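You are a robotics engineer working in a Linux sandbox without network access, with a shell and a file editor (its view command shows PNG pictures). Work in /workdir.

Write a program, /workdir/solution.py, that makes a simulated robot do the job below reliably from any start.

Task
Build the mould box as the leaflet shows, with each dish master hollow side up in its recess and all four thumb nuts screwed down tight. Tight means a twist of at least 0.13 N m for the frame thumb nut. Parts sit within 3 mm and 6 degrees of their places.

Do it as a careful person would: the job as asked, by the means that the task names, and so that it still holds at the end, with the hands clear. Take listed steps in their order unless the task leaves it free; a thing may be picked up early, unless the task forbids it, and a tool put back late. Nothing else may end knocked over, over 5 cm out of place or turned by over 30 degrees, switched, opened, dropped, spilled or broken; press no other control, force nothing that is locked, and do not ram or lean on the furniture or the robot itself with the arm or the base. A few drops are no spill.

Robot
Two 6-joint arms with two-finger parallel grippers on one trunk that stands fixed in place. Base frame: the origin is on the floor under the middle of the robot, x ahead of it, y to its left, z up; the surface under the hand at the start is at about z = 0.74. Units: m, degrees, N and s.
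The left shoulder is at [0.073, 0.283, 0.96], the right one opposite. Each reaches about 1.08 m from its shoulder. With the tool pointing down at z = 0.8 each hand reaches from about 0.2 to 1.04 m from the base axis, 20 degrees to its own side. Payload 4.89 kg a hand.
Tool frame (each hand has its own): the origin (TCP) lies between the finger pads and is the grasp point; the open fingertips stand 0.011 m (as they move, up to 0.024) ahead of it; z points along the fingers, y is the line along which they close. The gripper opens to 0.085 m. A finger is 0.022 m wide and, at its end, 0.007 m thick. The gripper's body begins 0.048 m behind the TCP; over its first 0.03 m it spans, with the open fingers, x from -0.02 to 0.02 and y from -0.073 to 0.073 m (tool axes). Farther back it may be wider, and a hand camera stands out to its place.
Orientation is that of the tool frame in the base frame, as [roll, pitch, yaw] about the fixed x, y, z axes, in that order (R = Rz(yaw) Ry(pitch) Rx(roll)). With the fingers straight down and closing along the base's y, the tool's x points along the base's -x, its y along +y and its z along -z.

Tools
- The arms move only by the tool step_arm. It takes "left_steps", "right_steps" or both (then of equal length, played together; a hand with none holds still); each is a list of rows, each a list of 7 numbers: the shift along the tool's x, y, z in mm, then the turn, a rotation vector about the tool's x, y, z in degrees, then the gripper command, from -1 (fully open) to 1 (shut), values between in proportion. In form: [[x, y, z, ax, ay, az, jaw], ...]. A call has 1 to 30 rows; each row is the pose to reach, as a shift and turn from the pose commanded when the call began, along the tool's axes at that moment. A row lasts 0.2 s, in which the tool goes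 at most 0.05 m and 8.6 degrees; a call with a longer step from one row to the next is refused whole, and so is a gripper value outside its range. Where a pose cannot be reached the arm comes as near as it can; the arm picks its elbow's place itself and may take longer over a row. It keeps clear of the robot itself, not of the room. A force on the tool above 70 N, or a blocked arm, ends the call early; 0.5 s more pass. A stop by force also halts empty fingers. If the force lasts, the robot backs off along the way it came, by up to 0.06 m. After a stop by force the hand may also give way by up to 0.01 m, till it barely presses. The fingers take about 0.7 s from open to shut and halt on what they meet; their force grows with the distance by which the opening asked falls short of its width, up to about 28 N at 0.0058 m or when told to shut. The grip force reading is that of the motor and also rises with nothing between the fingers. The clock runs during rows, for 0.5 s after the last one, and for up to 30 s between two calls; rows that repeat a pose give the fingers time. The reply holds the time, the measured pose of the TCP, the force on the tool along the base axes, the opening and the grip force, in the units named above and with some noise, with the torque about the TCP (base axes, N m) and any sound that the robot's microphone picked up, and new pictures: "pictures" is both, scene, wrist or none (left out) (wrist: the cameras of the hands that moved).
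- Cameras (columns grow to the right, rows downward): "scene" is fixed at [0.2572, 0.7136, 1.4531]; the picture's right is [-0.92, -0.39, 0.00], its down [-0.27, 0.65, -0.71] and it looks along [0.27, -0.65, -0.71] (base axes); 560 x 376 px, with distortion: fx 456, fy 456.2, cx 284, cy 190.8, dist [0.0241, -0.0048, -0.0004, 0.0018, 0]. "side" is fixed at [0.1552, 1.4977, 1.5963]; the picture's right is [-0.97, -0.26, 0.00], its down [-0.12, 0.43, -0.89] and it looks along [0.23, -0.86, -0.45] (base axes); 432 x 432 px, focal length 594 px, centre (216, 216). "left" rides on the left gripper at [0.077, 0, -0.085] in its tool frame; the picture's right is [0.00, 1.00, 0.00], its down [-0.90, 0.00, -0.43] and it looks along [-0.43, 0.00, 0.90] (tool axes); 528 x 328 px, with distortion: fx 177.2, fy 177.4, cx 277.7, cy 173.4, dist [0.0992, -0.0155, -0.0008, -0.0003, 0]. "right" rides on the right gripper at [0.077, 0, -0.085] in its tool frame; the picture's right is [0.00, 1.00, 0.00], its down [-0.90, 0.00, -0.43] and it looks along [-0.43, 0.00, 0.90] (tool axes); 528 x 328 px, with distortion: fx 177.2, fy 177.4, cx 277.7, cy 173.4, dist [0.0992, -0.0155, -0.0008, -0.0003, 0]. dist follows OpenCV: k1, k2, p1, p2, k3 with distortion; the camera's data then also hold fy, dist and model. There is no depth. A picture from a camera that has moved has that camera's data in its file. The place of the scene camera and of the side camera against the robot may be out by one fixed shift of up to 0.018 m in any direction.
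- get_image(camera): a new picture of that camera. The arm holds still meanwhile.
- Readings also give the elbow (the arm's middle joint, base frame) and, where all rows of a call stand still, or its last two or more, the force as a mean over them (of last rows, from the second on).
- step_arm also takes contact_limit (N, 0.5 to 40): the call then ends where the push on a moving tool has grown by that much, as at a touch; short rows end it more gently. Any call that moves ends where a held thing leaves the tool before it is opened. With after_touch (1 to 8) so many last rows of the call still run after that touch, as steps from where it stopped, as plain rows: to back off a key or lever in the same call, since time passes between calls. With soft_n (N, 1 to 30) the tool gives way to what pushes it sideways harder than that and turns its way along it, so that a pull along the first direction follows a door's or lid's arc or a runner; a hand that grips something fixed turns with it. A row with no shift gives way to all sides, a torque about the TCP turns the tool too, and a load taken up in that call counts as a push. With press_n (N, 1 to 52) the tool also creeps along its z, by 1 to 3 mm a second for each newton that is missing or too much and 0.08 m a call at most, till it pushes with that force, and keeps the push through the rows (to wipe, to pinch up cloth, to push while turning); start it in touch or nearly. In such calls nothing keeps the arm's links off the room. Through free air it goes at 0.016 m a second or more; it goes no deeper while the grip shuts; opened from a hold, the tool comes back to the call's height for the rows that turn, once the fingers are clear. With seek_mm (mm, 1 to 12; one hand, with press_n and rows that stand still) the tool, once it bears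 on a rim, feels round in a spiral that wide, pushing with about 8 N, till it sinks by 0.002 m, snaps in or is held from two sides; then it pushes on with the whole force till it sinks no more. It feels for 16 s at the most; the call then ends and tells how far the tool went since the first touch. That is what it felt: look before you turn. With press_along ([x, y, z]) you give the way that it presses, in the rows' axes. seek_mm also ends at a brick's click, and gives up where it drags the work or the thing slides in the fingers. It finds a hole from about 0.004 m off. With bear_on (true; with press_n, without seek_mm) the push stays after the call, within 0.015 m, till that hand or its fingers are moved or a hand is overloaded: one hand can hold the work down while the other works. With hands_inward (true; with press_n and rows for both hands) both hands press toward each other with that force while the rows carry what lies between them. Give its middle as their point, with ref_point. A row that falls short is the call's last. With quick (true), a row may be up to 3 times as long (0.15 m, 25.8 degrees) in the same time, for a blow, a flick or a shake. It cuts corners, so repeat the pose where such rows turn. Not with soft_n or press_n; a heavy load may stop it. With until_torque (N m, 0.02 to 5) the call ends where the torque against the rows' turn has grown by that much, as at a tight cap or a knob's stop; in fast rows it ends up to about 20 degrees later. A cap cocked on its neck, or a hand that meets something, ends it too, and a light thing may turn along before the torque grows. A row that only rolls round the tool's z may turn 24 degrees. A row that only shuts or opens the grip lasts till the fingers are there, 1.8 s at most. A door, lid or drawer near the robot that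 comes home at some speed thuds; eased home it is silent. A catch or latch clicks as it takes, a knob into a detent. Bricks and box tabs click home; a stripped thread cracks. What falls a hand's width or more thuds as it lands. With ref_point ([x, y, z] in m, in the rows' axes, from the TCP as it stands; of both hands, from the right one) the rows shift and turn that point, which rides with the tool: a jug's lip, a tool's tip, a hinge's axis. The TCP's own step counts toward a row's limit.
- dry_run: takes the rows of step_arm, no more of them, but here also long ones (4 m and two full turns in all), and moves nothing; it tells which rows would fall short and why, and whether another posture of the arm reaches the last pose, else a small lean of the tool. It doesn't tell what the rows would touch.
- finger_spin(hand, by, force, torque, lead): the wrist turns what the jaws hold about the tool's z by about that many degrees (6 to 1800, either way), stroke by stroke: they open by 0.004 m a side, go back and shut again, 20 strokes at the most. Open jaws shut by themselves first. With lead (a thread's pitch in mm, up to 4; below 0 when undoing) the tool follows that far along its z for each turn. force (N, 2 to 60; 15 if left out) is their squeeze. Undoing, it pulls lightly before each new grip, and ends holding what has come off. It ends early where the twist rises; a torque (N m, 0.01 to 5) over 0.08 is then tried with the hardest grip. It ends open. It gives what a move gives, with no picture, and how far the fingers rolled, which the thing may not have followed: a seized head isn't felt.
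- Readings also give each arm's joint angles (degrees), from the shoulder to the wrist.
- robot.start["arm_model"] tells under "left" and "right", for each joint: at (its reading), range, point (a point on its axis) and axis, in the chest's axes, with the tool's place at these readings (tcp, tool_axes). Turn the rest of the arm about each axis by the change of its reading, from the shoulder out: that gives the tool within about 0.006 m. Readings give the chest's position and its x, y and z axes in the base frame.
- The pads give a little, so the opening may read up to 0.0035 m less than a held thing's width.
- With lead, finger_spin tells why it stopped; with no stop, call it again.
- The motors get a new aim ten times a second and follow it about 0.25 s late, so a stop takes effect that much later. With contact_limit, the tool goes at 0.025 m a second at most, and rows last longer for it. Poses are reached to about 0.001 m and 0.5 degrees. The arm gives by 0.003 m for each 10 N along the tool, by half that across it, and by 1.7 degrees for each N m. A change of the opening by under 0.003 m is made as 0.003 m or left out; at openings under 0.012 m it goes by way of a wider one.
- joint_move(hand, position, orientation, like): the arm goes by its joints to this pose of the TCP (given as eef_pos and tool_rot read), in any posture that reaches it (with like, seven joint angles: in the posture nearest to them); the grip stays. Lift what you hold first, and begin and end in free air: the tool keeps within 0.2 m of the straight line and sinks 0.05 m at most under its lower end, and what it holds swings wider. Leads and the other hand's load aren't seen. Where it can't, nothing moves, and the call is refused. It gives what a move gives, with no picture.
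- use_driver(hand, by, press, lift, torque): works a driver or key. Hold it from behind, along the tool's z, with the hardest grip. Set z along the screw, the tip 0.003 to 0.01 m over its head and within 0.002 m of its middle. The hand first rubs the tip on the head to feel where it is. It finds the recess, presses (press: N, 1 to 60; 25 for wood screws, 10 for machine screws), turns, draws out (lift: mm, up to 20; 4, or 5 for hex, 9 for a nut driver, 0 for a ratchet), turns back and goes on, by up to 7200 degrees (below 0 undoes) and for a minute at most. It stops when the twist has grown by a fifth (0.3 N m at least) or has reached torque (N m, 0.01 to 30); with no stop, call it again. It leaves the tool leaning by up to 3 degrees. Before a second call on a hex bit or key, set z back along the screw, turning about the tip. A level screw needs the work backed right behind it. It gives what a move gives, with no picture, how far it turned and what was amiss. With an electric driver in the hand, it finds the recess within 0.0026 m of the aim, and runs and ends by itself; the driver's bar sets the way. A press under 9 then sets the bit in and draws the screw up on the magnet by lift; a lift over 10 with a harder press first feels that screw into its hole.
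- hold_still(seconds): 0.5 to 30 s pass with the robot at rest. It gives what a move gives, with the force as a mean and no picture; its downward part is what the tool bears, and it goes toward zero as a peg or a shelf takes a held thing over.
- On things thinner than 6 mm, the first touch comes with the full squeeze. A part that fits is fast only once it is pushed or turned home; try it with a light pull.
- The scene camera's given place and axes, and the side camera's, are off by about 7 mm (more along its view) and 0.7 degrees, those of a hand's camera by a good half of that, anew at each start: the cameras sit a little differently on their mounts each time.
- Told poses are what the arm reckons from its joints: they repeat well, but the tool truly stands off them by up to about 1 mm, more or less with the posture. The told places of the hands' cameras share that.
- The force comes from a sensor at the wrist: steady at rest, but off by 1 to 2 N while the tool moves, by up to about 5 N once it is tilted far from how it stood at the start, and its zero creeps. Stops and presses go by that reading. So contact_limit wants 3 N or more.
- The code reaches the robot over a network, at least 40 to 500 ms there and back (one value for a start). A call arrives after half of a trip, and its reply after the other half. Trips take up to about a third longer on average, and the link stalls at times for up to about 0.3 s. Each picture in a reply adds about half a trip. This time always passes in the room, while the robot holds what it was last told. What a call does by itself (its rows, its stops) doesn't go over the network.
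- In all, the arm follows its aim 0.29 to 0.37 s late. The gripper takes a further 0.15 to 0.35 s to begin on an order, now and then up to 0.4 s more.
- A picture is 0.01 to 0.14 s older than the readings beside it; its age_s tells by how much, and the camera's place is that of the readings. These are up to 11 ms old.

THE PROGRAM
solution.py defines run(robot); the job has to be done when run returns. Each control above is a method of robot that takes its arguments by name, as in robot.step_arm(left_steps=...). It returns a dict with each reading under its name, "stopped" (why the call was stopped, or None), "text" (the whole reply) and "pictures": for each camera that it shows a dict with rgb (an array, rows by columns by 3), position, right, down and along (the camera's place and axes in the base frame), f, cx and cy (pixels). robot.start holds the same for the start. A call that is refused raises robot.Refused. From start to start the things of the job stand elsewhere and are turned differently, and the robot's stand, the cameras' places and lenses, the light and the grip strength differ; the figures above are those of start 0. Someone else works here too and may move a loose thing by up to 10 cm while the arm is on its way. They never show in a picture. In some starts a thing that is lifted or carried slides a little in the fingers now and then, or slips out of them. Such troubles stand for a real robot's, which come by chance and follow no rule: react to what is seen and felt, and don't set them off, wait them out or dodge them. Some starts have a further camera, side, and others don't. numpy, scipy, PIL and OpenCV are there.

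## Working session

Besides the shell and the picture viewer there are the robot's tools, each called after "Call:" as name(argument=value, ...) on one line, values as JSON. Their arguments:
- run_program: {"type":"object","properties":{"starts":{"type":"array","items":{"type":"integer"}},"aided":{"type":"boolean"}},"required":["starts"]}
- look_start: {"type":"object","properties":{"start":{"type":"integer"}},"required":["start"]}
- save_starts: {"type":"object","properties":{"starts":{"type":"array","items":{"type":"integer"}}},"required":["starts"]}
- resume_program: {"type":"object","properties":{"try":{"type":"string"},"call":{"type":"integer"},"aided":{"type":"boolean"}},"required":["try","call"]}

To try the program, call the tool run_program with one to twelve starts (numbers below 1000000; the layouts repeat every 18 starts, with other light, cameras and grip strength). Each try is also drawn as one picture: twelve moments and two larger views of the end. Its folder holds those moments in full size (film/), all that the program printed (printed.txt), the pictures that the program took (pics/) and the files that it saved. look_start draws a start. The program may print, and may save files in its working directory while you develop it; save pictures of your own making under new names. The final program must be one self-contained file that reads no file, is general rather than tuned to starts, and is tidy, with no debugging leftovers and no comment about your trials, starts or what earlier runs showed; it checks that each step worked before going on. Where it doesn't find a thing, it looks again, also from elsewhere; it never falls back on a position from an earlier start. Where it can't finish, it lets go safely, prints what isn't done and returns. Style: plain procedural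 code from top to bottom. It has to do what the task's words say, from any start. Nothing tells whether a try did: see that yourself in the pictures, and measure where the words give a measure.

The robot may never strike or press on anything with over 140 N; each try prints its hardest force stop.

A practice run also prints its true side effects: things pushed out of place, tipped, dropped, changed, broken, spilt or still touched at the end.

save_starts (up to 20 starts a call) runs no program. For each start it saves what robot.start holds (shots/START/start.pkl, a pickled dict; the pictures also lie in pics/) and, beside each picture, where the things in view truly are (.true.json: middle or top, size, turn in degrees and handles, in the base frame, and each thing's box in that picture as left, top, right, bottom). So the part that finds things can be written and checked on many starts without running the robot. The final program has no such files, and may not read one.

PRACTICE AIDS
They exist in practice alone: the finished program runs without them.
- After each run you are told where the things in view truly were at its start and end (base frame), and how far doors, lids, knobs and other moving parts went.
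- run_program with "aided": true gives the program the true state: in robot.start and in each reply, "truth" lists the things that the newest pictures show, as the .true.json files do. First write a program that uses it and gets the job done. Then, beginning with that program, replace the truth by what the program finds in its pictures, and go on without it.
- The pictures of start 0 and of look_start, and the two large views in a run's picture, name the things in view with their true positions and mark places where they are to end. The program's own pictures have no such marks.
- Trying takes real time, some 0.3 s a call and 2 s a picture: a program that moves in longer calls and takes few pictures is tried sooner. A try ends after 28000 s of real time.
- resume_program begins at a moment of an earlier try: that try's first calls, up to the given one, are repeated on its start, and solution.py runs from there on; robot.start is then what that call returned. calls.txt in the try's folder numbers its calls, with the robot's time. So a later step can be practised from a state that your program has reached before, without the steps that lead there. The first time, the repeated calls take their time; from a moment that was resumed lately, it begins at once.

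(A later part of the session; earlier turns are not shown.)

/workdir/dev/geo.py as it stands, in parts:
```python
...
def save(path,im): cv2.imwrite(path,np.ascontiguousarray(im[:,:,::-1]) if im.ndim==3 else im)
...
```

```bash
cd /workdir && python3 - <<'EOF'
import re,glob,numpy as np,cv2
from PIL import Image
K={'step_arm':'s','get_image':'G','dry_run':'d','hold_still':'h','finger_spin':'F'}
rows=[]
for s in (67,68,71,72,75):
    L=[l.split() for l in open(f'runs/036_start{s}/calls.txt') if l[0].isdigit()]
    p=''.join(K[l[-1]] for l in L)
    first=p.index('F')-75
    for m in re.finditer(r'd+s+G(s+)GsGsGsG|d+s+G(s+G){4}',p[first:]):
        pass
    G=[i for i,c in enumerate(p) if c=='G' and i>first]
    print(s,re.sub(r'(sF)+','[spin]',p[first:]).replace('sh','').replace('dd','d')[:330])
EOF
```

```text
67 dssssssdsGsGsGsGsGsGdsGsGdsssGssssGsGsGsGdsGsGdsssGsssGsGhsssssssGs[spin]ssssGsGdsGsGdsssGsssGsGhsssssssGs[spin]ssssGsGdsGsGdssGdsGdsssGssGsGhsssssssGs[spin]ssssGsGdsGsGdsssGsssGsGhsssssssGs[spin]ssssGsGsGs[spin]ssssGs[spin]ssssGs[spin]ssssGs[spin]ssss
68 sssssssGsGsdsGsGdsssGssGsGssssssGsGdsGsGdsssGssGsGhsssssssGs[spin]ssssGsGdsGsGdsssGssGsGhsssssssGs[spin]ssssGsGdsGsGdsssGssGsGhsssssssGs[spin]ssssGsGdsGsGdsGdsGdsssGssssGsGsGsGsdsGsGdsGsGdsGdsssGsssGsssssGsGdsGsGdsssGssssGsssssGsGdsGsGdsssGssssGsGsGsGdsGsGdsssGssGsGhsssssssGs[spin]ssssGsGssGs[spin]ssssGs[spin]ssssGs[spin]ssssGs[
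71 sGssGsGssssssGsGdsGsGdsssGsssGsssssGsGdsGsGdsssGsssGsGhsssssssGs[spin]ssssGsGdsGsGdsssGsssGsGsGsGsdsGsGdsssGsssGsGhsssssssGs[spin]ssssGsGsdsGsGdsssGsssGsGsGsGdsGsGdsssGssGsGhsssssssGs[spin]ssssGsGdsGsGddsssGsssGsssssGsGdsGsGdsssGsssGsGhsssssssGs[spin]ssssGsGsGs[spin]ssssGs[spin]ssssGs[spin]ssssGs[spin]ssss
72 sssGssGsGssssssGsGdsGsGdsssGsssGsGsGsGdsGsGdsssGsssGsGhsssssssGs[spin]ssssGsGdsGsGdsssGssGsGhsssssssGs[spin]ssssGsGdsGsGdsssGssGsGhsssssssGs[spin]ssssGsGdsGsGdssGdsssGssssGsGhssssssssGs[spin]ssssGsGsGs[spin]ssssGs[spin]sssssGs[spin]sssssGs[spin]ssss
75 ssssssGsGsdsGsGdsssGssGsGssssssGsGdsGsGdsssGsssGsGhsssssssGs[spin]ssssGsGdsGsGdssssssdsGsGsGsGsGsGdsGsGdsssGsssGsGhsssssssGs[spin]ssssGsGdsGsGdsssGssGsGhsssssssGs[spin]ssssGsGdsGssGdsssGssGsGsGsGdsGssGdsssGsssGsssssGsGsdsGsGdsssGsssGsGhsssssssGs[spin]ssssGsGssGs[spin]ssssGs[spin]ssssGs[spin]ssssGs[spin]ssss
```

```bash
cd /workdir && python3 - <<'EOF'
import re,glob,numpy as np,cv2
from PIL import Image
K={'step_arm':'s','get_image':'G','dry_run':'d','hold_still':'h','finger_spin':'F'}
ims=[]
for s in (67,68,71,72,75):
    L=[l.split() for l in open(f'runs/036_start{s}/calls.txt') if l[0].isdigit()]
    p=''.join(K[l[-1]] for l in L); first=p.index('F')-90
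    for m in re.finditer(r'd+sssG(s{2,4})GsGsGsG',p[first:]):
        i=first+m.start(1)-1; n=int(L[i][0])
        print(s,n,[L[k][1] for k in range(i,i+len(m[1])+1)])
        P={int(f.split('/')[-1].split('_')[0]):f for f in glob.glob(f'runs/036_start{s}/pics/*.png')}
        k=min(P,key=lambda k:abs(k-n)); a=np.array(Image.open(P[k]).convert('RGB'))[130:270,190:360]
        b=cv2.resize(a,None,fx=2,fy=2,interpolation=cv2.INTER_CUBIC); cv2.putText(b,f'{s} {k}',(5,22),0,0.7,(255,0,0),2); ims.append(b)
ims+=[0*ims[0]]*(-len(ims)%4)
Image.fromarray(np.vstack([np.hstack(ims[k:k+4]) for k in range(0,len(ims),4)])).save('tmp/a.png')
EOF
```

```text
67 608 ['1054.0', '1055.8', '1057.6', '1061.0', '1064.0']
68 772 ['1517.3', '1518.7', '1520.8', '1523.5', '1526.1']
68 855 ['1746.0', '1747.5', '1749.1', '1751.4', '1754.2']
71 881 ['1545.7', '1547.3', '1549.0', '1551.8']
71 968 ['1810.8', '1812.5', '1814.2', '1817.1']
72 623 ['959.3', '960.8', '962.4', '965.8']
75 788 ['1600.5', '1602.1', '1607.7']
```

View /workdir/tmp/a.png

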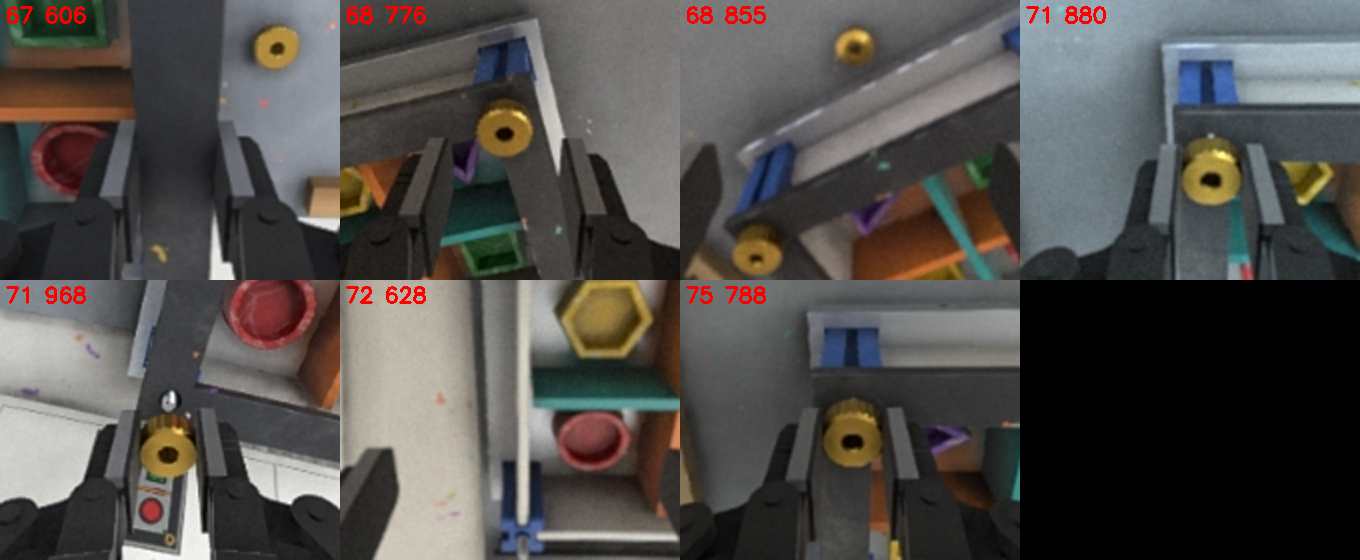

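```bash
cd /workdir && python3 - <<'EOF'
import re,glob,numpy as np,cv2
from PIL import Image
K={'step_arm':'s','get_image':'G','dry_run':'d','hold_still':'h','finger_spin':'F'}
ims=[]
for s in (67,68,71,72,75):
    L=[l.split() for l in open(f'runs/036_start{s}/calls.txt') if l[0].isdigit()]
    p=''.join(K[l[-1]] for l in L); first=p.index('F')-90
    P=sorted(glob.glob(f'runs/036_start{s}/pics/*.png'),key=lambda f:int(f.split('/')[-1].split('_')[0]))[-p.count('G'):]
    for m in re.finditer(r'd+sssG(s{2,4})GsGsGsG',p[first:]):
        i=first+m.start(1)-1; k=p[:i].count('G')
        a=np.array(Image.open(P[k]).convert('RGB'))[140:270,200:350]
        b=cv2.resize(a,None,fx=2,fy=2,interpolation=cv2.INTER_CUBIC); cv2.putText(b,f'{s} {k}',(5,22),0,0.7,(255,0,0),2); ims.append(b)
ims+=[0*ims[0]]*(-len(ims)%4)
Image.fromarray(np.vstack([np.hstack(ims[k:k+4]) for k in range(0,len(ims),4)])).save('tmp/a.png')
EOF
```

```text
(no output)
```

View /workdir/tmp/a.png

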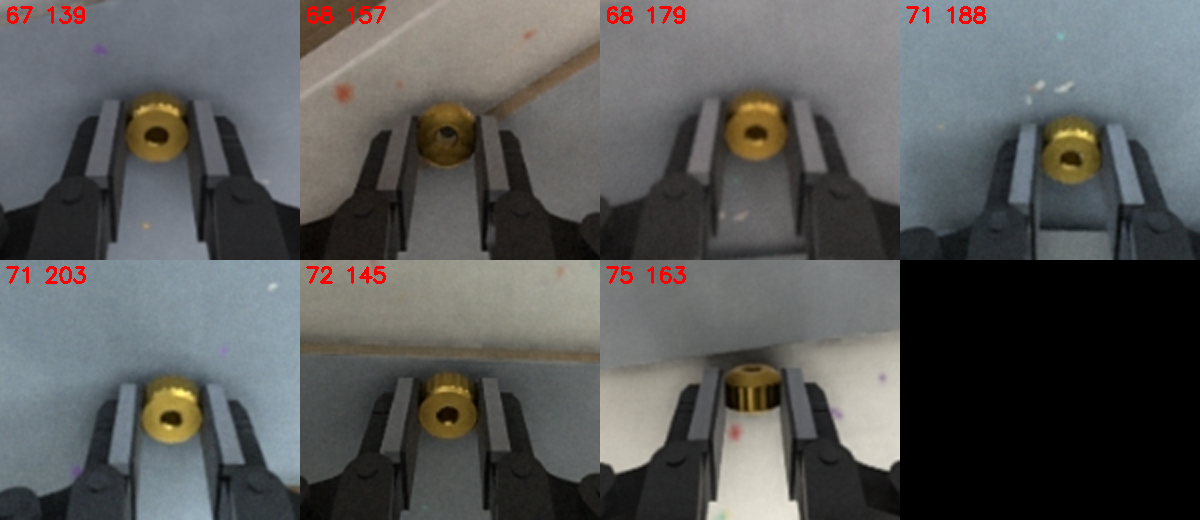

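```bash
cd /workdir && cmp solution.py runs/036_start77/solution.py && echo "solution.py is the tested file" && grep -c "open(\|pickle\|truth" solution.py
```

```text
solution.py is the tested file
0
```

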